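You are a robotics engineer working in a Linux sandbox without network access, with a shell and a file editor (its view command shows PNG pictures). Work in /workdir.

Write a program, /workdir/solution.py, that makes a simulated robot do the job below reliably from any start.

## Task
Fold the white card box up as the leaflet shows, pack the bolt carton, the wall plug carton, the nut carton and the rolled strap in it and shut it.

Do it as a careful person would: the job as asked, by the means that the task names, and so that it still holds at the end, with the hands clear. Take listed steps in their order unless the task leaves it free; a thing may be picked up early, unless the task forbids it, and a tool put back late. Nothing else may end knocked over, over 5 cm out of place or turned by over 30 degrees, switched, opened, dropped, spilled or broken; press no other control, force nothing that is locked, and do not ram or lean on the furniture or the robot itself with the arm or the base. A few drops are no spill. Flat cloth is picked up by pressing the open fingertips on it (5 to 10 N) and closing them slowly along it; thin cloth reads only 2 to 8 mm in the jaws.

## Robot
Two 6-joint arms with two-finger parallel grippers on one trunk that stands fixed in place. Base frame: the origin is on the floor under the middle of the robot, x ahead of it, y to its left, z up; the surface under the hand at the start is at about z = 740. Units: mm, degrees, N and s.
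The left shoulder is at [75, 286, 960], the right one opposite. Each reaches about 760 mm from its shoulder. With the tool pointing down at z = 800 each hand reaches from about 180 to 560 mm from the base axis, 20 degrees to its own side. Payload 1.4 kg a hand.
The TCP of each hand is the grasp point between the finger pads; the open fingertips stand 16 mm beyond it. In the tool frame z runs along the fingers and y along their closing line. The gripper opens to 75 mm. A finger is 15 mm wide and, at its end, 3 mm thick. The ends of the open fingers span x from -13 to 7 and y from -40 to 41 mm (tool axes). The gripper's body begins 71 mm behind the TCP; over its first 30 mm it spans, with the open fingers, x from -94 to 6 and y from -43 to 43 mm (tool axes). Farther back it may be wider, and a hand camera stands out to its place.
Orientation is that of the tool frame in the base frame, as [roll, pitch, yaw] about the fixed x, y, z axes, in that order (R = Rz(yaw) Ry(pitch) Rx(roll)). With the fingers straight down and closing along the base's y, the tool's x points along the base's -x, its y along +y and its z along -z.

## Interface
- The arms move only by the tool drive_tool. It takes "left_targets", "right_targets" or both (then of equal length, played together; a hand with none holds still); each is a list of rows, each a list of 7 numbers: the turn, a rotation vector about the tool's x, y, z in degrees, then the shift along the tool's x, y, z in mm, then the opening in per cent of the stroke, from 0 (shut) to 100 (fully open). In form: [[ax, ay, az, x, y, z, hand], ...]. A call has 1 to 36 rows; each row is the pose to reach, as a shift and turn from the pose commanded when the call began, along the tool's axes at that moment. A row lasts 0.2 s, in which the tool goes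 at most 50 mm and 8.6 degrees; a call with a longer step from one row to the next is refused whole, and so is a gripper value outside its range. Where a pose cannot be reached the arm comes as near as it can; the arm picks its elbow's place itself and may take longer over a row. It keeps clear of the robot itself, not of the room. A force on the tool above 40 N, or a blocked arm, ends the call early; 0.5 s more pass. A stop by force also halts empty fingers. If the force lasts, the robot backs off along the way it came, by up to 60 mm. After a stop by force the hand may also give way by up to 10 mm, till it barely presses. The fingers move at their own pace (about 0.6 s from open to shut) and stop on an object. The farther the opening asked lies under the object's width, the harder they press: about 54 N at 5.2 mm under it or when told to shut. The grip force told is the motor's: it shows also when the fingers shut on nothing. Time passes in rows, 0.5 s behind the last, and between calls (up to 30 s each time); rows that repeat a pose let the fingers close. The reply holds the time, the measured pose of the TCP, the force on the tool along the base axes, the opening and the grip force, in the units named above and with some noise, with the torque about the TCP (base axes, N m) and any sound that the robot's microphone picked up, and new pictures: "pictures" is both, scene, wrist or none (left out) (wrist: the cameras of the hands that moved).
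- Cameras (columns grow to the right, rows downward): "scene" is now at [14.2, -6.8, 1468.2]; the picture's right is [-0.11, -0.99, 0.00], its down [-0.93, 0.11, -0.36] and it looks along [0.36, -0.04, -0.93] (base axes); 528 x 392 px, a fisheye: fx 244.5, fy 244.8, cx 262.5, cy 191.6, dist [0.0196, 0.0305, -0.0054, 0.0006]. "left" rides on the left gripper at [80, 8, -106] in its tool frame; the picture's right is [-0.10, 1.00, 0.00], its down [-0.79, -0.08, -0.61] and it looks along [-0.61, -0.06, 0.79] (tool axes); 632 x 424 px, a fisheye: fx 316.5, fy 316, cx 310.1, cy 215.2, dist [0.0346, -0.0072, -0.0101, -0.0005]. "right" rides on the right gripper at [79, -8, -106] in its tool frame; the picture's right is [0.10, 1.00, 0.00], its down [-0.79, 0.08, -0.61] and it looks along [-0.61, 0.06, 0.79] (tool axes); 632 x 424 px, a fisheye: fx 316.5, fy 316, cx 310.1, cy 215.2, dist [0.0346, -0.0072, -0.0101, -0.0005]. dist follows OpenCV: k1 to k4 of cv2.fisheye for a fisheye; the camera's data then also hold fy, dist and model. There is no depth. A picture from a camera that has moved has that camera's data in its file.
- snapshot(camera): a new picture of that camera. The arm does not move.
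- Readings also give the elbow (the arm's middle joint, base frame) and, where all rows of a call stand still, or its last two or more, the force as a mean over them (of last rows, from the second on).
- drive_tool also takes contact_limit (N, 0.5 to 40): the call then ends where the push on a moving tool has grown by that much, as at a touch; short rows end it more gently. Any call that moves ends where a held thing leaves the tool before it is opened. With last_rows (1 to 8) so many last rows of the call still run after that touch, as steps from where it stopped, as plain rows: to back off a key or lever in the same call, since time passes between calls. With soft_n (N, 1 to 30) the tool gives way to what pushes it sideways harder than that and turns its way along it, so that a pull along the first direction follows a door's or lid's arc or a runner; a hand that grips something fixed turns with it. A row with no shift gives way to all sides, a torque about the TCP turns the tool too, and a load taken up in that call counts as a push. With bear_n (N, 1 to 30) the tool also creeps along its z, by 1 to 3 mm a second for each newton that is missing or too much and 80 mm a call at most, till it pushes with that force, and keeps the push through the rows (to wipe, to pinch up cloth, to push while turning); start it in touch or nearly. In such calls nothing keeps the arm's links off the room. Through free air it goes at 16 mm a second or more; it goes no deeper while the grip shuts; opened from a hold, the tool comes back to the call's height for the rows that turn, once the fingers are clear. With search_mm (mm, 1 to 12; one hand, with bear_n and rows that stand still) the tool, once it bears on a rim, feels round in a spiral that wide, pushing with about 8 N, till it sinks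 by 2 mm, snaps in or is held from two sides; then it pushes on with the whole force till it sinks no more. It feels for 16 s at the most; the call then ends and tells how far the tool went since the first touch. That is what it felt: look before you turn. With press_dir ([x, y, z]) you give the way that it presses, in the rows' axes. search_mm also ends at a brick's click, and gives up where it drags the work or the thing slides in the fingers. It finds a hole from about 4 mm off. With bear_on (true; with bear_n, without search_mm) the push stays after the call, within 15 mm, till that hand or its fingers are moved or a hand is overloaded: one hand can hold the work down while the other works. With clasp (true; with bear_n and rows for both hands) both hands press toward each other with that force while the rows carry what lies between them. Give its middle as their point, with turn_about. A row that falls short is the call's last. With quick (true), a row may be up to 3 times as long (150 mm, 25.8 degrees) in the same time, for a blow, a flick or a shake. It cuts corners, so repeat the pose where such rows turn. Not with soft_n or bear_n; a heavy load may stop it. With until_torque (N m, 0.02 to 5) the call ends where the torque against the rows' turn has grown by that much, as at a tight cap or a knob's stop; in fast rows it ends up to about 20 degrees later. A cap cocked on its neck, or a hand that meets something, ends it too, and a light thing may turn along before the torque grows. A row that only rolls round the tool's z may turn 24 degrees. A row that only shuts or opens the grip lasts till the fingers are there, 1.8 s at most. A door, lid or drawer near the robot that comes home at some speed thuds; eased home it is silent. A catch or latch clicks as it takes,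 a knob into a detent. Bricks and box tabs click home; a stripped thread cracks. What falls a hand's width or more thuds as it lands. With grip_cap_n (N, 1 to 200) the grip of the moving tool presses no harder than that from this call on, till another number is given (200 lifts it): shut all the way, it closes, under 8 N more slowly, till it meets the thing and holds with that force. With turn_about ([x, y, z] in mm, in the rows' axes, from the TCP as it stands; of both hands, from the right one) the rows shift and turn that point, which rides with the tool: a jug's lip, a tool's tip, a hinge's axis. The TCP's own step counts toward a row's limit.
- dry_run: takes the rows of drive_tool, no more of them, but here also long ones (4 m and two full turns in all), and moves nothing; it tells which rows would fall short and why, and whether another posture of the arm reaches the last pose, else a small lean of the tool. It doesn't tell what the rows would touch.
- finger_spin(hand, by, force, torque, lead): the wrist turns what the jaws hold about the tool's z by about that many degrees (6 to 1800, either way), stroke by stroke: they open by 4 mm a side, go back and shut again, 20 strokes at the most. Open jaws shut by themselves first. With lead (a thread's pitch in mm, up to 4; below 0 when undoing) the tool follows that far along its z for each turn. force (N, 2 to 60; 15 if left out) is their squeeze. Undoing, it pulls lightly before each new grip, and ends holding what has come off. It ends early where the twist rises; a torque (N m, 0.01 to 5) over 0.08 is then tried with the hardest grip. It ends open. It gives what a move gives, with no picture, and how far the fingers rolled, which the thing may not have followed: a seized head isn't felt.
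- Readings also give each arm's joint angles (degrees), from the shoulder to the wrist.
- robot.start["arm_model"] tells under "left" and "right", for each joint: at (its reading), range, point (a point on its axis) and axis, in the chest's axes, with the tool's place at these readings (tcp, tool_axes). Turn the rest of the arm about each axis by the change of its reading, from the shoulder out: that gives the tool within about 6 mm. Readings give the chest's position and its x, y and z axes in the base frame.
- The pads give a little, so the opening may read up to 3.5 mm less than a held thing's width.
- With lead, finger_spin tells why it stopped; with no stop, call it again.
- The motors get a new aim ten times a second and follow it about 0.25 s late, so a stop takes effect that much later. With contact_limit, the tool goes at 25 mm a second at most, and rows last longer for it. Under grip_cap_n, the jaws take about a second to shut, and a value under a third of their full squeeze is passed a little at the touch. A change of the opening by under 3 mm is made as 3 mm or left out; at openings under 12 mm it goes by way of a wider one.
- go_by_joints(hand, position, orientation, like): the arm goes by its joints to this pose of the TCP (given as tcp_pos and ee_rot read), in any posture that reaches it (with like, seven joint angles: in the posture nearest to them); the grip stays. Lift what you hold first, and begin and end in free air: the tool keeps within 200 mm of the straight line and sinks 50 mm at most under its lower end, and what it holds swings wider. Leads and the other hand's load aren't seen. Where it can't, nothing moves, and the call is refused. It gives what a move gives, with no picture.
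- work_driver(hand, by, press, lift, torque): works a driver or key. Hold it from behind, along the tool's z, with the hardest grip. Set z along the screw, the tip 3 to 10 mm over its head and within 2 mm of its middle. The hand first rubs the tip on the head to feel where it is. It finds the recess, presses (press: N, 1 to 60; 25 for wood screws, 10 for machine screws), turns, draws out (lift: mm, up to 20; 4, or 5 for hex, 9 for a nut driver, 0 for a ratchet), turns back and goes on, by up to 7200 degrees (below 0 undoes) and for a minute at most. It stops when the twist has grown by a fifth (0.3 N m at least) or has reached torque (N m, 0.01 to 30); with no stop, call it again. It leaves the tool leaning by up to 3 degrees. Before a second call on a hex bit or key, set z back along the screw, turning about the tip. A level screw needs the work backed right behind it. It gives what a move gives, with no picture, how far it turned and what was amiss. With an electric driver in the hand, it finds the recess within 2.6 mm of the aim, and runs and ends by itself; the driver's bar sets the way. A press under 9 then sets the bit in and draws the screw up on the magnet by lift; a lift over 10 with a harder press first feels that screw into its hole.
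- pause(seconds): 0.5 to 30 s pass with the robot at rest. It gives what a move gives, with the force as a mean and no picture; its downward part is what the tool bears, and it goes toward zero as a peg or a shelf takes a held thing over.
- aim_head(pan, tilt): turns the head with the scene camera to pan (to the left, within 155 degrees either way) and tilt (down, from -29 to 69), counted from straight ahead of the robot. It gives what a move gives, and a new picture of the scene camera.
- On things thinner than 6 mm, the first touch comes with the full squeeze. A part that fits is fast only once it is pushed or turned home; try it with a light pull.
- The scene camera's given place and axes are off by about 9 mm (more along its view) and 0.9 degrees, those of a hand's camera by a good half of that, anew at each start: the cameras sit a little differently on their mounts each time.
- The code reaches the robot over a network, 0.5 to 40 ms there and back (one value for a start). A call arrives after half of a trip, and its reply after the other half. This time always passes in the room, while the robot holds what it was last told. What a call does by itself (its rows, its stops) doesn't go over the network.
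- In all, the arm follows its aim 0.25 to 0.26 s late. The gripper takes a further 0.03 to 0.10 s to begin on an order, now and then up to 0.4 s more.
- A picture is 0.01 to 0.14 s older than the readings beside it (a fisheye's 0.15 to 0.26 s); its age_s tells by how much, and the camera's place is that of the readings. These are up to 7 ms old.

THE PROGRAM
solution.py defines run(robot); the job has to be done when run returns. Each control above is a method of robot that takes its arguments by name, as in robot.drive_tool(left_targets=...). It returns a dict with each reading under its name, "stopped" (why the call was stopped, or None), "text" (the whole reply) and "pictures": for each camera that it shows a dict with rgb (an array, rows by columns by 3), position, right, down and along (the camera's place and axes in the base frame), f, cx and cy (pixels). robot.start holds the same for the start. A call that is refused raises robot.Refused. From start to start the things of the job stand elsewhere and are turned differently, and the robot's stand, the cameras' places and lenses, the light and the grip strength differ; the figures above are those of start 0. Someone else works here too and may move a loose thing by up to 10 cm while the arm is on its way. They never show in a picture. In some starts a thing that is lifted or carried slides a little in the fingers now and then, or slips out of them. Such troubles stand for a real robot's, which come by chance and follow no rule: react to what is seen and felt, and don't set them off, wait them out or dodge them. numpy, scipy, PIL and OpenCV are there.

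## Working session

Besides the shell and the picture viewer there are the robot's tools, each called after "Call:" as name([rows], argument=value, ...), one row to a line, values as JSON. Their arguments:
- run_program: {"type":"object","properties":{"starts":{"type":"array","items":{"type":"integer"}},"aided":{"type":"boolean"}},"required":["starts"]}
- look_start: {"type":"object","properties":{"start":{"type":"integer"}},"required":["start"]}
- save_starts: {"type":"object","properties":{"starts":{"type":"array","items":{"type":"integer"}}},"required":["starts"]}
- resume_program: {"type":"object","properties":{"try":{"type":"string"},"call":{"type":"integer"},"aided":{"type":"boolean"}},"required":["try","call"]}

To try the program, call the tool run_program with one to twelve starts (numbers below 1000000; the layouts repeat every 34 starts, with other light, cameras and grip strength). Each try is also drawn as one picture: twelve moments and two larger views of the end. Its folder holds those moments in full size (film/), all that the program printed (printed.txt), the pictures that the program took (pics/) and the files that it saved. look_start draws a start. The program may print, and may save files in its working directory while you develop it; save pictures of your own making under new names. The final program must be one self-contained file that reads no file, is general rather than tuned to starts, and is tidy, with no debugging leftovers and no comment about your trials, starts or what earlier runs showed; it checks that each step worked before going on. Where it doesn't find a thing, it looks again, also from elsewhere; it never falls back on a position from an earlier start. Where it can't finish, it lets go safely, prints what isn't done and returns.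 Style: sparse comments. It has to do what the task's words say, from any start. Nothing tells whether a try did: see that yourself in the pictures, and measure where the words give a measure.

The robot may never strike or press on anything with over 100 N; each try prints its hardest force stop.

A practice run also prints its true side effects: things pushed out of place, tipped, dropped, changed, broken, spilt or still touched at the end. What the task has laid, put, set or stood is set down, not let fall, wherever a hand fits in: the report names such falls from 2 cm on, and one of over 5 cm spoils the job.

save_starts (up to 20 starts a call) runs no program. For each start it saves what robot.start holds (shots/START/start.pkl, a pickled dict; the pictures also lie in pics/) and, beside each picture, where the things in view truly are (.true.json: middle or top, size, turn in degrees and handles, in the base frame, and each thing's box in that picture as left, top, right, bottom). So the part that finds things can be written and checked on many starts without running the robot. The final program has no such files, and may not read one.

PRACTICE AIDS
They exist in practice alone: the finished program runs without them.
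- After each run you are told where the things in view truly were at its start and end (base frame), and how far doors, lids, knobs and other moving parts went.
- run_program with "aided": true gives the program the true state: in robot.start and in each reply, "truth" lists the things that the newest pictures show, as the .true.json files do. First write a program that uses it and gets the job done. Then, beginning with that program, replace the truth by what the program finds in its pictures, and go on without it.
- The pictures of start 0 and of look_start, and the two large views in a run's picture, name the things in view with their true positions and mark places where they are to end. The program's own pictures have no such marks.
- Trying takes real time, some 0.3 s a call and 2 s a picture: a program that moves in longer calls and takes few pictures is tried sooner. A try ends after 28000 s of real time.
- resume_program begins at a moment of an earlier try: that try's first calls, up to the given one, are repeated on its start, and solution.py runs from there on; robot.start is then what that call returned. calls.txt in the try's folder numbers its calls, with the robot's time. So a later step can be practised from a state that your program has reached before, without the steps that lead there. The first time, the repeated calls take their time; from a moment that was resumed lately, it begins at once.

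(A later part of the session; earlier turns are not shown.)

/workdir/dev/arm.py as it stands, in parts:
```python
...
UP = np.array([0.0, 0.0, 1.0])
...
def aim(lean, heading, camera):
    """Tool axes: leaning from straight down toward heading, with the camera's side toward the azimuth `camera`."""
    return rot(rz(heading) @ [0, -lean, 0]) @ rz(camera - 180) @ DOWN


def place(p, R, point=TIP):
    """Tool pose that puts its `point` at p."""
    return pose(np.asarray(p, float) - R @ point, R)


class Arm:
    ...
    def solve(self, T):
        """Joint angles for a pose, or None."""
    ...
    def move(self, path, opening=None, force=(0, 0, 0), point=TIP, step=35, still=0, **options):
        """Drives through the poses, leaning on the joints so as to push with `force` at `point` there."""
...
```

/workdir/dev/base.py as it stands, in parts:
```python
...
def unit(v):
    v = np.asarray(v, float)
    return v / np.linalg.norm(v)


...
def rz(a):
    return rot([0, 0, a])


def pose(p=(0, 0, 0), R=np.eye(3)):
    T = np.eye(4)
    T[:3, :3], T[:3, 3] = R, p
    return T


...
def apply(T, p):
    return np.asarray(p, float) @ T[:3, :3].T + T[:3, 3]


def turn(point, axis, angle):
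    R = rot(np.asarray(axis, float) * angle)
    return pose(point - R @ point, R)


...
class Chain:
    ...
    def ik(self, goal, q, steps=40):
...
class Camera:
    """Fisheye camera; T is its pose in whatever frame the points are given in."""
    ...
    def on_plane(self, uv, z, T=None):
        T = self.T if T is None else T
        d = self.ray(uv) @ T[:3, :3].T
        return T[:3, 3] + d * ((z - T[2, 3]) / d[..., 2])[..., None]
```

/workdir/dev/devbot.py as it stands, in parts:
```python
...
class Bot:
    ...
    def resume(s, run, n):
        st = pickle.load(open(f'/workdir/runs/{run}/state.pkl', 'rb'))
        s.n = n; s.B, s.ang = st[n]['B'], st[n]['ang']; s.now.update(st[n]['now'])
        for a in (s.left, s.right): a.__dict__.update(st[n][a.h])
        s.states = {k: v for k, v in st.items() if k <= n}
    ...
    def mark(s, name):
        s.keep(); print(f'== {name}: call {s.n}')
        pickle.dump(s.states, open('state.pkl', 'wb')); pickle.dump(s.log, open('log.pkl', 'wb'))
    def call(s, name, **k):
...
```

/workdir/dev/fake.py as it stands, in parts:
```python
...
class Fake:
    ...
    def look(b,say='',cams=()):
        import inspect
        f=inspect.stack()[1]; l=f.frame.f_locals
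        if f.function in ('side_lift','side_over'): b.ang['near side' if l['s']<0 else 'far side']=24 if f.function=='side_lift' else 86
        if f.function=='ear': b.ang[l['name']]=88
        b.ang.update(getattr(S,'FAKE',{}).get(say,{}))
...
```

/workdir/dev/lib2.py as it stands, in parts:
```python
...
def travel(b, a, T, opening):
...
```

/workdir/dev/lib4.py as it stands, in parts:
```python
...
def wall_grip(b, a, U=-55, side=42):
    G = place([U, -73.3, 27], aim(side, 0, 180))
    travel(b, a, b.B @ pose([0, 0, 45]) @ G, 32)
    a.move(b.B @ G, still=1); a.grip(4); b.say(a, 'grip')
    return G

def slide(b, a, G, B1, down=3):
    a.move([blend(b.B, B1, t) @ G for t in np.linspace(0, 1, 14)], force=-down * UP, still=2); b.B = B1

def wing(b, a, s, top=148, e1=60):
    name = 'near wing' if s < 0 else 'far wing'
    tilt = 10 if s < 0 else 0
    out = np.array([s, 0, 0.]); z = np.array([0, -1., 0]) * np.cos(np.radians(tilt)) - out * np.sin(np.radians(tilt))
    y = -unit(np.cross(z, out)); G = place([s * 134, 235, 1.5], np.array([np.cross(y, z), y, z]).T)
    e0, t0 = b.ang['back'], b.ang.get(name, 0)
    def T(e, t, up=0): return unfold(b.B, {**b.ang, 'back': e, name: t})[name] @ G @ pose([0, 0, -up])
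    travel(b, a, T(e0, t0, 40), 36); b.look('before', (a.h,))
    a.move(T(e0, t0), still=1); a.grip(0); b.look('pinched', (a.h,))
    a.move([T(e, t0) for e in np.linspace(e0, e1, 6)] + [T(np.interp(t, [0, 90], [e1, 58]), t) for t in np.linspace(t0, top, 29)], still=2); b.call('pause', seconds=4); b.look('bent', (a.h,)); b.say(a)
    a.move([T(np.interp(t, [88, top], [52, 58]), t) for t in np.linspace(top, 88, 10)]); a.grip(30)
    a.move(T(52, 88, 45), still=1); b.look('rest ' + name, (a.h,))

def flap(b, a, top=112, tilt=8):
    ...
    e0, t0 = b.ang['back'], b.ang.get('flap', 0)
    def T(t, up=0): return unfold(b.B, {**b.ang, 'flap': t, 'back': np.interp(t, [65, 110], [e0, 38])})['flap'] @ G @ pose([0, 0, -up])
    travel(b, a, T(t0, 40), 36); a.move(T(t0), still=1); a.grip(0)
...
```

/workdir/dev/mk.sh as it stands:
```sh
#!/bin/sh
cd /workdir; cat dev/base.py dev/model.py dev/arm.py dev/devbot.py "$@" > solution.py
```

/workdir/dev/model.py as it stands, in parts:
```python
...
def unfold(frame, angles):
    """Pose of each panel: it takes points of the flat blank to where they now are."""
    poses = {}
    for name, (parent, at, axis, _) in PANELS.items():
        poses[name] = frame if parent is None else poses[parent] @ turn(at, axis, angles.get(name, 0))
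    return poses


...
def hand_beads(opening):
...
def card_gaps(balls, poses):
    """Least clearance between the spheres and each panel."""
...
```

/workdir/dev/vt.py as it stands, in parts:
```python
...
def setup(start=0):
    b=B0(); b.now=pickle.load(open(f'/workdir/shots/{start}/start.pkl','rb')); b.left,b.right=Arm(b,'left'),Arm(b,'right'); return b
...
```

Call:
resume_program(try="045_start0", call=180, aided=true)

```text
start 0: the program crashed; ended at 339 s after 17 calls; force stops 0; side effects: fittings box front is still touched; fittings box inner is still touched; fittings box flap is still touched; picture: runs/046_start0/film.png
truly, at the start (base frame, mm): white card box middle [452.0, 74.0, 741.0], turned -4.0 degrees; bolt carton middle [624.0, -226.0, 763.0], turned -79.0 degrees; white card box inside top [453.0, 76.0, 743.0], turned -4.0 degrees; wall plug carton middle [557.0, -260.0, 763.0], turned -79.0 degrees; nut carton middle [476.0, -225.0, 763.0], turned -79.0 degrees; rolled strap middle [431.0, -311.0, 763.0], turned -79.0 degrees; white card box left side middle [325.0, 84.0, 741.0], turned to 0.0 degrees (shut 90.0, open 0.0); white card box left front ear middle [318.0, -19.0, 741.0], turned to -0.0 degrees (shut 90.0, open 0.0); white card box left back ear middle [332.0, 186.0, 741.0], turned to 0.0 degrees (shut 90.0, open 0.0); wax tin middle [420.0, -415.0, 761.0], turned -90.0 degrees; white card box inner wall middle [441.0, -88.0, 741.0], turned to -0.0 degrees (shut 90.0, open 0.0); fittings board middle [522.0, -247.0, 746.0], turned -79.0 degrees; white card box wall top middle [443.0, -58.0, 741.0], turned to -0.0 degrees (shut 90.0, open 0.0); white card box front wall middle [445.0, -29.0, 741.0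], turned to -0.0 degrees (shut 90.0, open 0.0); wax pad middle [380.0, -488.0, 750.0], turned -90.0 degrees; white card box back wall middle [460.0, 178.0, 741.0], turned to -0.0 degrees (shut 90.0, open 0.0)
truly, at the end (base frame, mm): white card box middle [441.0, 236.0, 742.0], turned 54.0 degrees; bolt carton middle [624.0, -226.0, 763.0], turned -79.0 degrees; white card box inside top [440.0, 237.0, 744.0], turned 54.0 degrees; wall plug carton middle [557.0, -260.0, 763.0], turned -79.0 degrees; nut carton middle [476.0, -225.0, 763.0], turned -79.0 degrees; rolled strap middle [431.0, -311.0, 763.0], turned -79.0 degrees; white card box left front ear middle [457.0, 135.0, 770.0], turned to 89.6 degrees (shut 90.0, open 0.0); white card box inner wall middle [498.0, 195.0, 770.0], turned to 93.1 degrees (shut 90.0, open 0.0); white card box front wall middle [503.0, 191.0, 770.0], turned to 89.7 degrees (shut 90.0, open 0.0); white card box wall top middle [500.0, 194.0, 796.0], turned to 87.4 degrees (shut 90.0, open 0.0); white card box left side middle [381.0, 154.0, 769.0], turned to 89.2 degrees (shut 90.0, open 0.0); white card box left back ear middle [338.0, 222.0, 768.0], turned to 87.1 degrees (shut 90.0, open 0.0); white card box right side middle [501.0, 319.0, 769.0], turned to 89.2 degrees (shut 90.0, open 0.0); white card box back wall middle [360.0, 295.0, 754.0], turned to 29.3 degrees (shut 90.0, open 0.0); white card box lid flap middle [224.0, 395.0, 845.0], turned to 0.4 degrees (shut 90.0, open 0.0); white card box right back ear middle [423.0, 339.0, 768.0], turned to 87.2 degrees (shut 90.0, open 0.0)
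truly, parts that move: white card box left side turns from 90 (shut) to 0 (open) degrees: 0 at the start, 0 to 89.2 on the way, 89.2 at the end; white card box left front ear turns from 90 (shut) to 0 (open) degrees: -0 at the start, -0 to 90.7 on the way, 89.6 at the end; white card box left back ear turns from 90 (shut) to 0 (open) degrees: 0 at the start, 0 to 88.3 on the way, 87.1 at the end; white card box inner wall turns from 90 (shut) to 0 (open) degrees: -0 at the start, -0 to 104 on the way, 93.1 at the end; white card box wall top turns from 90 (shut) to 0 (open) degrees: -0 at the start, -0 to 89.2 on the way, 87.4 at the end; white card box front wall turns from 90 (shut) to 0 (open) degrees: -0 at the start, -0 to 90.5 on the way, 89.7 at the end; white card box back wall turns from 90 (shut) to 0 (open) degrees: -0 at the start, -0 to 71.5 on the way, 29.3 at the end; white card box right back ear turns from 90 (shut) to 0 (open) degrees: 88.1 at the start, 87.2 to 88.3 on the way, 87.2 at the end
  [190] look back up 402 243 741 -1 0 top=87 inner=92 back=28
== back: call 190
  [194] r grip at [-56.8 -74.6  23.5] want [-55.  -73.3  27. ] F [-0.4  0.1  2.8] op 9.0 gap 125
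  [197] look turned 441 236 742 54 1 
== turned: call 197
Traceback (most recent call last):
  File "solution.py", line 705, in run
    wing(b, L, -1, e1=86); b.mark('near')
    ~~~~^^^^^^^^^^^^^^^^^
  File "solution.py", line 683, in wing
    travel(b, a, T(e0, t0, 40), 36); b.look('before', (a.h,))
    ~~~~~~^^^^^^^^^^^^^^^^^^^^^^^^^
  File "solution.py", line 440, in travel
    if q1 is None: raise Failed(f'{a.h} cannot reach {T[:3, 3]}')
                   ^^^^^^^^^^^^^^^^^^^^^^^^^^^^^^^^^^^^^^^^^^^^^^
<run_path>.Failed: left cannot reach [143.8 274.3 845.8]
```

```bash
cd /workdir && python3 - <<'E'
import pickle,cv2,numpy as np
L=pickle.load(open('runs/046_start0/log.pkl','rb'))
ims=[cv2.resize(l['now']['pictures']['scene']['rgb'][...,::-1],None,fx=1.5,fy=1.5,interpolation=cv2.INTER_CUBIC) for l in L if 'scene' in l['now']['pictures']]
cv2.imwrite('pics/m.png',np.hstack(ims))
E
```

```text
(no output)
```

View /workdir/pics/m.png

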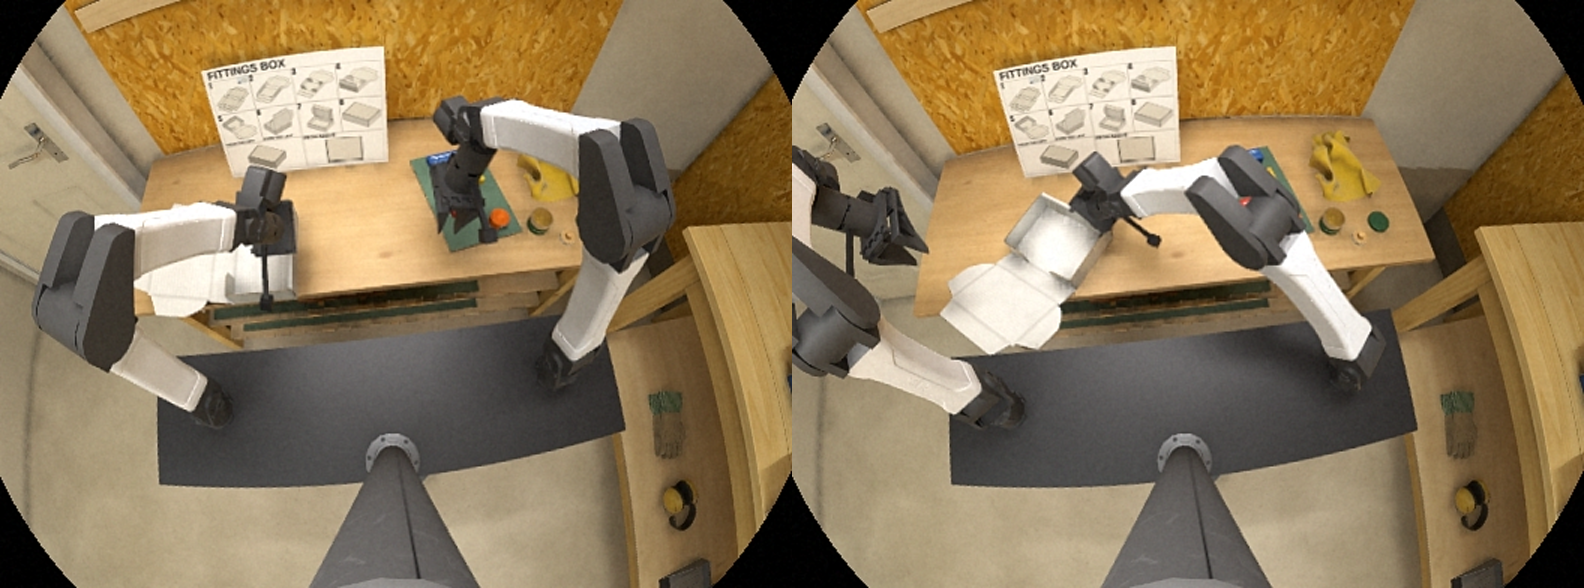

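View /workdir/runs/046_start0/film.png

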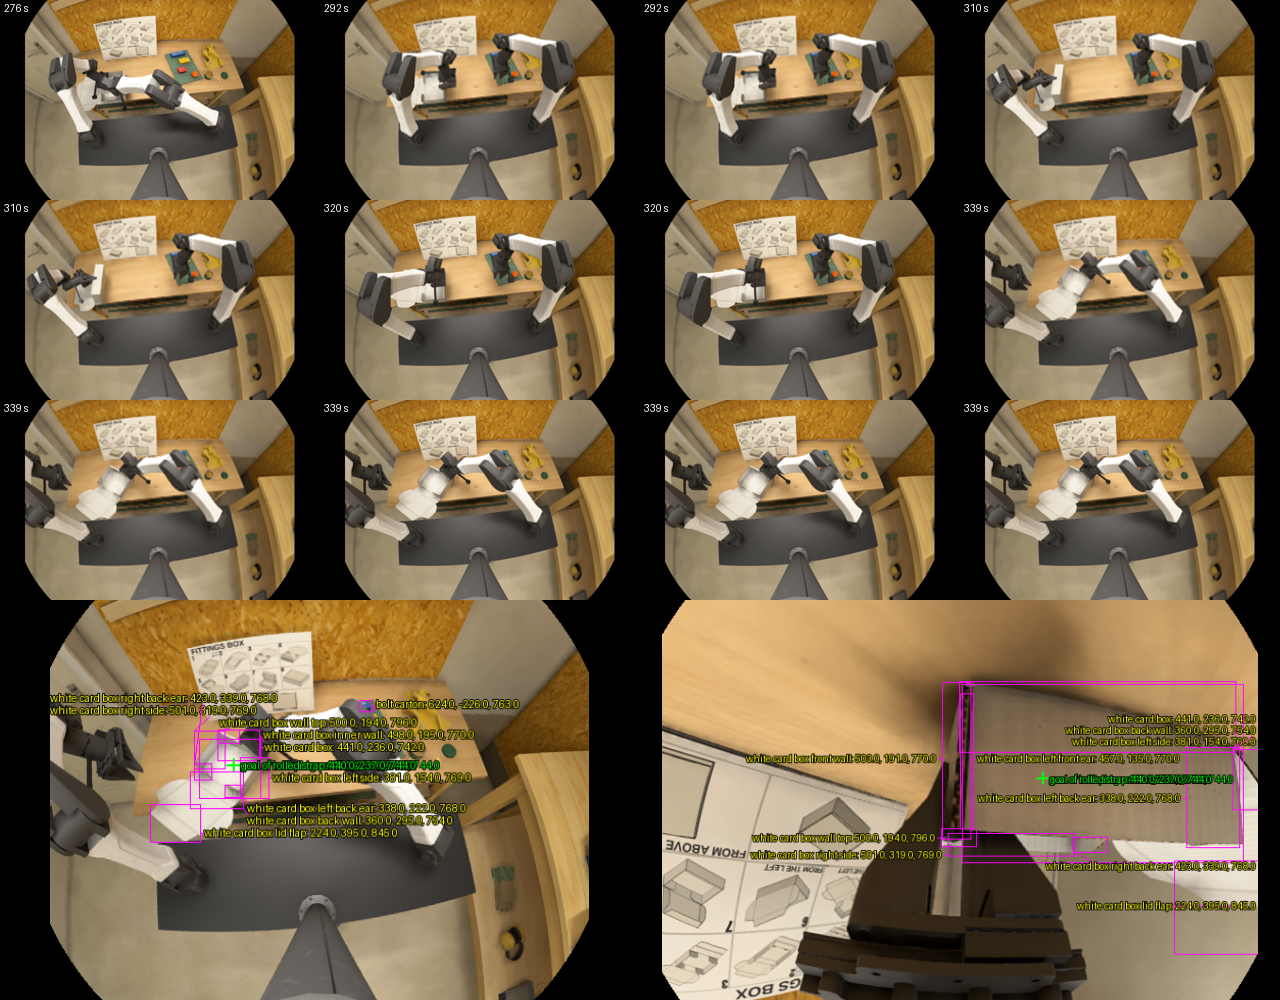

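```bash
cd /workdir && cat > dev/t_w.py <<'E'
import sys; sys.path.insert(0,'/workdir/dev')
from vt import *
b=setup(); L=b.left; Rt=b.right
cam=Camera(b.now['pictures']['scene'])
for z in (860,893):
    print(z,cam.on_plane(np.array([[158,357],[603,310],[626,430],[160,485],[392,455],[212,408],[557,372]])/1.5,z)[:,:2].round().tolist())
base=dict(wall=90,top=90,inner=90,**{'near side':89,'far side':89},**{f'{e} {w} ear':88 for e in('near','far') for w in('front','back')})
def wing_grip(s,inward,tilt,d=37,sl=105):
    out=np.array([s,0,0.]); z=np.array([0,-1.,0]); z=z*np.cos(np.radians(tilt))-out*np.sin(np.radians(tilt))
    y=np.cross(z,out); y=unit(y)*(-1 if inward else 1); x=np.cross(y,z)
    return place([s*(97+d),129.9+sl,1.5],np.array([x,y,z]).T)
def best(B,s,name,G,lid):
    q=None; m=99
    for a in range(0,151,10):
        T=unfold(B,dict(base,back=46,lid=lid,**{name:a}))[name]@G
        if q is None: q=L.solve(T); miss=0
        else: q,miss=L.chain.ik(T,q,15)
        if q is None or miss>1 or min((q-L.chain.lo).min(),(L.chain.hi-q).min())<2 or q[2]<35: return f'{a-10:5d}  '
        m=min(m,(q-L.chain.lo).min(),(L.chain.hi-q).min())
    return f'  OK{m:3.0f}'
for lid in (20,35):
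 for bx,by in ((370,220),(410,220),(450,220),(410,290)):
  for psi in (30,45,60,75):
    B=pose([bx,by,740],rz(psi)); line=f'{lid} {bx} {by} {psi:3d}'
    for s,name in((-1,'near wing'),(1,'far wing')):
        line+=' | '
        for inward,tilt in((1,-10),(1,0),(1,15),(1,30)):
            line+=best(B,s,name,wing_grip(s,inward,tilt,37 if inward else 31),lid)
    print(line,flush=True)
E
time python3 dev/t_w.py
```

```text
860 [[159.0, 428.0], [157.0, -429.0], [-73.0, -420.0], [-79.0, 424.0], [-36.0, 2.0], [61.0, 307.0], [58.0, -301.0]]
893 [[151.0, 404.0], [149.0, -406.0], [-69.0, -398.0], [-74.0, 400.0], [-33.0, 1.0], [58.0, 290.0], [56.0, -285.0]]
20 370 220  30 |   -10    -10    -10    OK  4 |   120    120    130    -10  
20 370 220  45 |   OK  8  OK 15  OK 15  OK 18 |   130    140    OK  8  -10  
20 370 220  60 |   OK 17  OK 20  OK 27  OK 25 |   OK  4  OK 16  OK 26  OK 11
20 370 220  75 |   OK 22  OK 23  OK 27  OK 20 |   OK 22  OK 23  OK 27  OK 20
20 410 220  30 |   -10    -10    -10    OK  5 |   120    130    -10    -10  
20 410 220  45 |   -10    OK 15  OK 14  OK 15 |   130    140    OK  9  -10  
20 410 220  60 |   OK 19  OK 21  OK 26  OK 24 |   OK  9  OK 19  OK 26  OK  7
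20 410 220  75 |   OK 25  OK 27  OK 33  OK 21 |   OK 27  OK 28  OK 32  OK 18
20 450 220  30 |   -10    -10    -10    -10   |   120    130    -10    -10  
20 450 220  45 |   -10    OK  8  OK 14  OK 14 |   140    140    OK  8  -10  
20 450 220  60 |   OK 22  OK 23  OK 27  OK 23 |   OK 12  OK 21  OK 23   20  
20 450 220  75 |   OK 30  OK 33  OK 36  OK 19 |   OK 33  OK 34  OK 33  OK 15
20 410 290  30 |   -10    -10    -10    -10   |   110    110    -10    -10  
20 410 290  45 |   -10    -10    OK  2  OK  7 |   120    130    -10    -10  
20 410 290  60 |   OK 13  OK 16  OK 16  OK 20 |   140    140    OK 14  -10  
20 410 290  75 |   OK 20  OK 23  OK 30  OK 24 |   OK 13  OK 24  OK 28  OK 11
35 370 220  30 |   -10    -10    OK 18  OK 11 |   130    140    -10    -10  
35 370 220  45 |   OK 20  OK 26  OK 25  OK 13 |   140    OK  8  OK 11  -10  
35 370 220  60 |   OK 32  OK 34  OK 25  OK 13 |   OK 19  OK 28  OK 18   20  
35 370 220  75 |   OK 37  OK 37  OK 23  OK  9 |   OK 38  OK 37  OK 23  OK  8
35 410 220  30 |   -10    -10    OK  4  OK  7 |   130    140    -10    -10  
35 410 220  45 |   OK 10  OK 23  OK 23  OK 10 |   140    OK  9  OK  4  -10  
35 410 220  60 |   OK 36  OK 37  OK 24  OK  9 |   OK 20  OK 28  OK 14    0  
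35 410 220  75 |   OK 41  OK 37  OK 21  OK  5 |   OK 40  OK 37  OK 20  OK  3
35 450 220  30 |   -10    -10    -10    140   |   130    140    -10    -10  
35 450 220  45 |   OK  5  OK 15  OK 21  OK  5 |   OK  3  OK  9  -10    -10  
35 450 220  60 |   OK 33  OK 38  OK 21  OK  5 |   OK 21  OK 28  OK  8  -10  
35 450 220  75 |   OK 43  OK 36  OK 18   50   |   OK 41  OK 35  OK 16   20  
35 410 290  30 |   -10    -10    -10    -10   |   120    130    -10    -10  
35 410 290  45 |   -10    -10    OK 18  OK  9 |   130    140    -10    -10  
35 410 290  60 |   OK 20  OK 30  OK 24  OK 11 |   OK  6  OK 13  OK  8  -10  
35 410 290  75 |   OK 37  OK 38  OK 24  OK 10 |   OK 25  OK 32  OK 16   10  
real	0m4.945s
user	0m4.990s
sys	0m0.098s
```

```bash
cd /workdir && cat >> dev/lib4.py <<'E'

def touching(poses, name, point, R, opening=0):
    """Tool pose with the tips at a panel's point, backed off its outer face until the hand just touches it."""
    hand, out = hand_beads(opening), -poses[name][:3, 2]
    p = apply(poses[name], point) + 70 * out
    for _ in range(12):
        T = place(p, R)
        p = p - out * card_gaps(np.c_[apply(T, hand[:, :3]), hand[:, 3]], {name: poses[name]})[name]
    return place(p, R)

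def lid_up(b, a, holder, G, tilt=20, crease=52):
    def tipped(t): return b.B @ turn(np.array([0, -78, 0.]), [1, 0, 0], t) @ G
    def T(back, lid):
        e = back + lid; heading = np.interp(e, [40, 130], [-30, -75])
        R = b.B[:3, :3] @ aim(np.interp(e, [40, 130], [56, 40]), heading, heading + 270)
        return touching(unfold(b.B, dict(back=back, lid=lid, flap=2)), 'flap', [-10, 318 - 26, 0], R)
    holder.move([tipped(t) for t in np.linspace(0, tilt, 6)], still=1)
    T0 = T(20, 6)
    travel(b, a, pose(b.B[:3, :3] @ [-15, 55, 0]) @ T0, 0); a.move(T0, still=1); b.look('under', (a.h,))
    holder.move([tipped(t) for t in np.linspace(tilt, 0, 6)], force=-3 * UP, still=1); b.look('down', (a.h,))
    states = [(t, 9) for t in np.linspace(20, 90, 12)] + [(90, t) for t in np.linspace(14, crease, 8)]
    a.move([T(*s) for s in states], step=20, still=2); b.call('pause', seconds=4); b.look('bent', (a.h,))
    a.move([T(*s) for s in ((85, 46), (75, 40), (65, 32), (55, 25), (44, 16), (36, 12))], still=1); b.look('back up', (a.h,))
E
cat > dev/exp21.py <<'E'
FAKE = {'back up': {'back': 46, 'lid': 22}, 'rest near wing': {'near wing': 86}, 'rest far wing': {'far wing': 86}, 'rest flap': dict(flap=62)}
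def run(robot):
    b = Bot(robot); L, Rt = b.left, b.right
    b.resume('045_start0', 180)
    travel(b, L, pose([330, 480, 940], aim(30, -40, 220)), 0)
    G = wall_grip(b, Rt, -65, 46)
    lid_up(b, L, Rt, G); b.mark('back')
    travel(b, L, pose([250, 450, 1060], aim(20, -30, 230)), 36)
    slide(b, Rt, G, pose([420, 235, 740], rz(60))); b.look('turned', ('scene', 'right')); b.mark('turned')
    wing(b, L, -1); b.mark('near')
    wing(b, L, 1); b.mark('far')
    L.move(pose(20 * UP) @ L.goal @ pose([0, 0, -30]))
    slide(b, Rt, G, pose([410, 235, 740], rz(15))); b.look('turned', ('scene', 'right')); b.mark('back again')
    flap(b, L); b.mark('flap')
E
python3 - <<'E'
s=open('/workdir/dev/lib4.py').read()
s=s.replace("def wing(b, a, s, top=148, e1=60):","def wing(b, a, s, top=148):")
s=s.replace("""    a.move([T(e, t0) for e in np.linspace(e0, e1, 6)] + [T(np.interp(t, [0, 90], [e1, 58]), t) for t in np.linspace(t0, top, 29)], still=2)""","""    a.move([T(e0, t) for t in np.linspace(t0, top, 29)], still=2)""")
s=s.replace("T(np.interp(t, [88, top], [52, 58]), t)","T(e0, t)").replace("T(52, 88, 45)","T(e0, 88, 45)")
s=s.replace("tilt = 10 if s < 0 else 0","tilt = 6")
s=s.replace("""'back': np.interp(t, [65, 110], [e0, 38])""","""'back': np.interp(t, [40, 110], [e0, 32]), 'lid': np.interp(t, [40, 110], [b.ang['lid'], 10])""")
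open('/workdir/dev/lib4.py','w').write(s)
E
dev/mk.sh dev/lib2.py dev/lib3.py dev/lib4.py dev/exp21.py; python3 dev/fake.py
```

```text
   LOW elbow, gap, limit left [96.1  0.9 29.1] [ -3.6  18.  109.8  43.6  50.8  13.5]
== back: call 191Traceback (most recent call last):
  File "/workdir/dev/fake.py", line 42, in <module>
    S.run(F)
    ~~~~~^^^
  File "/workdir/solution.py", line 728, in run
    travel(b, L, pose([250, 450, 1060], aim(20, -30, 230)), 36)
    ~~~~~~^^^^^^^^^^^^^^^^^^^^^^^^^^^^^^^^^^^^^^^^^^^^^^^^^^^^^
  File "/workdir/solution.py", line 440, in travel
    if q1 is None: raise Failed(f'{a.h} cannot reach {T[:3, 3]}')
                   ^^^^^^^^^^^^^^^^^^^^^^^^^^^^^^^^^^^^^^^^^^^^^^
solution.Failed: left cannot reach [ 250.  450. 1060.]
```

```bash
cd /workdir; ls dev runs | head -120; wc -l dev/*.py; cat dev/mk.sh; cat dev/base.py dev/model.py
```

```text
dev:
arm.py
base.py
bel0.pkl
cal.pkl
devbot.py
devlib.py
exp0.py
exp1.py
exp10.py
exp11.py
exp12.py
exp13.py
exp14.py
exp15.py
exp16.py
exp17.py
exp18.py
exp19.py
exp2.py
exp20.py
exp21.py
exp3.py
exp4.py
exp5.py
exp6.py
exp7.py
exp8.py
exp9.py
fake.py
fits0.pkl
hsearch.py
layouts.pkl
lg.py
lib1.py
lib2.py
lib3.py
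lib4.py
mk.sh
model.py
plan.py
show.py
sight.py
t_arm.py
t_cal.py
t_cal2.py
t_cal3.py
t_fit0.py
t_fr.py
t_fr2.py
t_grip.py
t_h1.py
t_k.py
t_kin.py
t_lay.py
t_p1.py
t_p2.py
t_r1.py
t_reach.py
t_rect.py
t_v1.py
t_v2.py
t_w.py
t_w2.py
vt.py

runs:
003_start1
004_start0
005_start0
006_start0
007_start0
008_start0
008_start10
009_start0
010_start0
011_start0
012_start0
013_start0
014_start0
015_start0
016_start0
017_start0
018_start0
019_start0
020_start0
021_start0
022_start0
023_start0
024_start0
025_start0
026_start0
027_start0
028_start0
029_start0
030_start0
031_start0
032_start0
033_start0
034_start0
035_start0
036_start0
037_start0
038_start0
039_start0
040_start0
041_start0
042_start0
043_start0
044_start0
045_start0
046_start0
   144 dev/arm.py
   134 dev/base.py
    53 dev/devbot.py
    53 dev/devlib.py
    32 dev/exp0.py
    45 dev/exp1.py
    28 dev/exp10.py
    15 dev/exp11.py
    19 dev/exp12.py
    11 dev/exp13.py
    24 dev/exp14.py
    15 dev/exp15.py
    21 dev/exp16.py
    24 dev/exp17.py
    12 dev/exp18.py
    18 dev/exp19.py
    22 dev/exp2.py
    10 dev/exp20.py
    14 dev/exp21.py
    36 dev/exp3.py
    14 dev/exp4.py
    18 dev/exp5.py
    21 dev/exp6.py
    26 dev/exp7.py
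    27 dev/exp8.py
    27 dev/exp9.py
    42 dev/fake.py
    27 dev/hsearch.py
    11 dev/lg.py
    51 dev/lib1.py
   174 dev/lib2.py
    54 dev/lib3.py
    64 dev/lib4.py
    97 dev/model.py
    18 dev/plan.py
    18 dev/show.py
   251 dev/sight.py
    32 dev/t_arm.py
    15 dev/t_cal.py
    34 dev/t_cal2.py
    17 dev/t_cal3.py
    66 dev/t_fit0.py
    15 dev/t_fr.py
    27 dev/t_fr2.py
    20 dev/t_grip.py
    11 dev/t_h1.py
    29 dev/t_k.py
    37 dev/t_kin.py
    20 dev/t_lay.py
    13 dev/t_p1.py
     7 dev/t_p2.py
    20 dev/t_r1.py
    17 dev/t_reach.py
    19 dev/t_rect.py
    10 dev/t_v1.py
    17 dev/t_v2.py
    29 dev/t_w.py
    24 dev/t_w2.py
    35 dev/vt.py
  2184 total
#!/bin/sh
cd /workdir; cat dev/base.py dev/model.py dev/arm.py dev/devbot.py "$@" > solution.py
import re
import numpy as np
import cv2
from scipy.ndimage import map_coordinates
from scipy.spatial.distance import cdist
from scipy.spatial.transform import Rotation as Rot

HANDS = ('left', 'right')
DOWN = np.diag([-1.0, 1.0, -1.0])


def unit(v):
    v = np.asarray(v, float)
    return v / np.linalg.norm(v)


def rot(v):
    """Rotation matrix of a rotation vector in degrees."""
    return cv2.Rodrigues(np.radians(np.asarray(v, float)))[0]


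def rotvec(R):
    return Rot.from_matrix(R[:3, :3]).as_rotvec(degrees=True)


def rx(a):
    return rot([a, 0, 0])


def ry(a):
    return rot([0, a, 0])


def rz(a):
    return rot([0, 0, a])


def pose(p=(0, 0, 0), R=np.eye(3)):
    T = np.eye(4)
    T[:3, :3], T[:3, 3] = R, p
    return T


def inv(T):
    return pose(-T[:3, :3].T @ T[:3, 3], T[:3, :3].T)


def apply(T, p):
    return np.asarray(p, float) @ T[:3, :3].T + T[:3, 3]


def turn(point, axis, angle):
    R = rot(np.asarray(axis, float) * angle)
    return pose(point - R @ point, R)


def blend(A, B, t):
    return pose(A[:3, 3] + t * (B[:3, 3] - A[:3, 3]), A[:3, :3] @ rot(t * rotvec(A[:3, :3].T @ B[:3, :3])))


def read_pose(r, h):
    return pose(r[h + '_tcp_pos'], Rot.from_euler('xyz', r[h + '_ee_rot'], degrees=True).as_matrix())


class Chain:
    """Kinematics of one arm in the base frame."""

    def __init__(self, start, h):
        m = start['arm_model'][h]
        k = [i for i, r in enumerate(m['range']) if r[1] > r[0]]
        self.k = k
        chest = np.round(np.array(start['chest position']) / 10) * 10
        self.at = np.array(m['at'])[k]
        self.lo, self.hi = np.array(m['range'])[k].T
        self.point = np.array(m['point'])[k] + chest
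        self.axis = np.array([unit(a) for a in np.array(m['axis'])[k]])
        self.tool = pose(m['tcp'] + chest, Rot.from_matrix(np.array(m['tool_axes']).T).as_matrix())

    def fk(self, q):
        T, pts, axes = np.eye(4), [], []
        for p, a, d in zip(self.point, self.axis, q - self.at):
            pts.append(apply(T, p))
            axes.append(T[:3, :3] @ a)
            T = T @ turn(p, a, d)
        return T @ self.tool, np.array(pts), np.array(axes)

    def ik(self, goal, q, steps=40):
        q = np.array(q, float)
        for _ in range(steps):
            T, pts, axes = self.fk(q)
            e = np.r_[goal[:3, 3] - T[:3, 3], 3 * rotvec(goal[:3, :3] @ T[:3, :3].T)]
            if np.abs(e).max() < 0.05:
                break
            J = np.vstack([np.radians(np.cross(axes, T[:3, 3] - pts)).T, 3 * axes.T])
            dq = np.linalg.solve(J.T @ J + 0.01 * np.eye(6), J.T @ e)
            q = np.clip(q + dq * min(1, 25 / np.abs(dq).max()), self.lo, self.hi)
        return q, np.linalg.norm(e)


class Camera:
    """Fisheye camera; T is its pose in whatever frame the points are given in."""

    def __init__(self, pic):
        self.rgb = pic.get('rgb')
        self.f = np.array([pic['f'], pic.get('fy', pic['f'])])
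        self.c = np.array([pic['cx'], pic['cy']])
        self.k = np.array(pic.get('dist', [0, 0, 0, 0]), float)
        R = np.array([pic['right'], pic['down'], pic['along']], float).T
        self.T = pose(pic['position'], Rot.from_matrix(R).as_matrix())

    def warp(self, t):
        t2 = t * t
        return t * (1 + t2 * (self.k[0] + t2 * (self.k[1] + t2 * (self.k[2] + t2 * self.k[3]))))

    def pixel(self, q):
        r = np.hypot(q[..., 0], q[..., 1]) + 1e-9
        t = np.minimum(np.arctan2(r, q[..., 2]), 1.5)
        return q[..., :2] * (self.warp(t) / r)[..., None] * self.f + self.c

    def project(self, p, T=None):
        return self.pixel(apply(inv(self.T if T is None else T), p))

    def ray(self, uv):
        d = (np.asarray(uv, float) - self.c) / self.f
        td = np.linalg.norm(d, axis=-1) + 1e-9
        t = td.copy()
        for _ in range(8):
            t = t * td / self.warp(t)
        return np.concatenate([d * (np.sin(t) / td)[..., None], np.cos(t)[..., None]], -1)

    def on_plane(self, uv, z, T=None):
        T = self.T if T is None else T
        d = self.ray(uv) @ T[:3, :3].T
        return T[:3, 3] + d * ((z - T[2, 3]) / d[..., 2])[..., None]


# The blank, in its own frame: origin under the middle of the floor, x across, y toward the lid.
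CARD = 3.0


def mirrored(half):
    return half + [(-x, y) for x, y in half[::-1]]


def make_panels():
    """name: (parent, point on the crease, crease axis, outline)"""
    p = {'floor': (None, (0, 0), (1, 0), mirrored([(101.5, -76.5), (101.5, 76.5)])),
         'wall': ('floor', (0, -76.6), (-1, 0), mirrored([(98, -129.6), (98, -76.6)])),
         'top': ('wall', (0, -129.6), (-1, 0), mirrored([(98, -136.3), (98, -129.6)])),
         'inner': ('top', (0, -136.3), (-1, 0), mirrored([(40, -187.5), (41, -190), (73, -190), (74, -187.5),
                                                          (96, -187.5), (98, -136.3)])),
         'back': ('floor', (0, 76.6), (1, 0), mirrored([(98, 76.6), (98, 129.9)])),
         'lid': ('back', (0, 129.9), (1, 0), mirrored([(97, 129.9), (97, 273)])),
         'flap': ('lid', (0, 273), (1, 0), mirrored([(93, 273), (81, 318)]))}
    for s, end in ((-1, 'near'), (1, 'far')):
        def shape(points, t=1):
            points = [(s * x, t * y) for x, y in points]
            return points[::s * t]
        p[end + ' side'] = ('floor', (s * 101.5, 0), (0, -s),
                            shape([(101.5, -74), (154.5, -74), (154.5, 74), (101.5, 74)]))
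        for t, which in ((-1, 'front'), (1, 'back')):
            p[f'{end} {which} ear'] = (end + ' side', (0, t * 73.2), (t, 0),
                                       shape([(104, 73.2), (153, 73.2), (153, 113), (143, 132), (104, 132)], t))
        p[end + ' wing'] = ('lid', (s * 97, 0), (0, -s),
                            shape([(97, 135), (110, 139), (122, 150), (133, 166), (142, 186), (142, 249), (97, 266)]))
    return {k: (parent, np.r_[at, CARD / 2], np.r_[axis, 0.0], np.array(outline, float))
            for k, (parent, at, axis, outline) in p.items()}


PANELS = make_panels()


def unfold(frame, angles):
    """Pose of each panel: it takes points of the flat blank to where they now are."""
    poses = {}
    for name, (parent, at, axis, _) in PANELS.items():
        poses[name] = frame if parent is None else poses[parent] @ turn(at, axis, angles.get(name, 0))
    return poses


def outline_distance(outline, p):
    """Distance of plane points from a polygon, negative inside."""
    a, d = outline, np.roll(outline, -1, 0) - outline
    w = p[:, None] - a
    t = np.clip((w * d).sum(2) / (d * d).sum(1), 0, 1)
    gap = np.linalg.norm(w - t[..., None] * d, axis=2).min(1)
    spans = (w[..., 1] >= 0) != (w[..., 1] >= d[:, 1])
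    beyond = (w[..., 0] * d[:, 1] - w[..., 1] * d[:, 0]) * d[:, 1] < 0
    return np.where((spans & beyond).sum(1) % 2, -gap, gap)


def beads(capsules):
    """Rows of x, y, z, radius along capsules."""
    return np.vstack([np.c_[np.linspace(a, b, n), np.linspace(*np.broadcast_to(r, 2), n)]
                      for a, b, r in capsules for n in [int(np.linalg.norm(np.subtract(b, a)) / np.min(r) / 0.8) + 2]])


def hand_beads(opening):
    parts = [((x, -32, z), (x, 32, z), 12) for x in (-84, -64, -44, -24, -5) for z in (-82, -93)]
    parts += [((-44, 0, -110), (-44, 0, -150), 31), ((-10, 0, -112), (75, 0, -122), 11), ((88, -6, -118), (88, 6, -118), 20)]
    for s in (-1, 1):
        for z, back in ((14, -5), (8, -10), (1, -15), (-7, -20), (-16, -25), (-26, -32), (-37, -42), (-48, -55), (-60, -80)):
            r = 1.5 + 0.125 * (16 - z)
            y = s * (opening / 2 + r)
            parts.append(((7 - r, y, z), (back + r, y, z), r))
    return beads(parts)


def arm_beads(chain, q, opening):
    """Spheres that fill the arm and the hand, in the base frame."""
    T, p, axis = chain.fk(q)
    along = rot(13.7 * axis[2]) @ unit(p[3] - p[2])
    knee = p[3] - 195 * along
    arm = beads([(p[0], p[1], 45), (p[1], p[2], 34), (p[2], knee, 46), (knee, p[3], 28), (p[2], p[3], 28),
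                 (p[3] - 6 * axis[3], p[3] + 6 * axis[3], 35), (p[3], p[4], 30), (p[4] - 45 * axis[4], p[4] + 35 * axis[4], 35)])
    hand = hand_beads(opening)
    return np.vstack([arm, np.c_[apply(T, hand[:, :3]), hand[:, 3]]])


def bead_gap(a, b):
    return (cdist(a[:, :3], b[:, :3]) - a[:, 3:] - b[:, 3]).min()


def card_gaps(balls, poses):
    """Least clearance between the spheres and each panel."""
    gaps = {}
    for name, T in poses.items():
        p = apply(inv(T), balls[:, :3])
        side = np.maximum(outline_distance(PANELS[name][3], p[:, :2]), 0)
        gaps[name] = (np.hypot(side, np.maximum(np.abs(p[:, 2] - CARD / 2) - CARD / 2, 0)) - balls[:, 3]).min()
    return gaps
```

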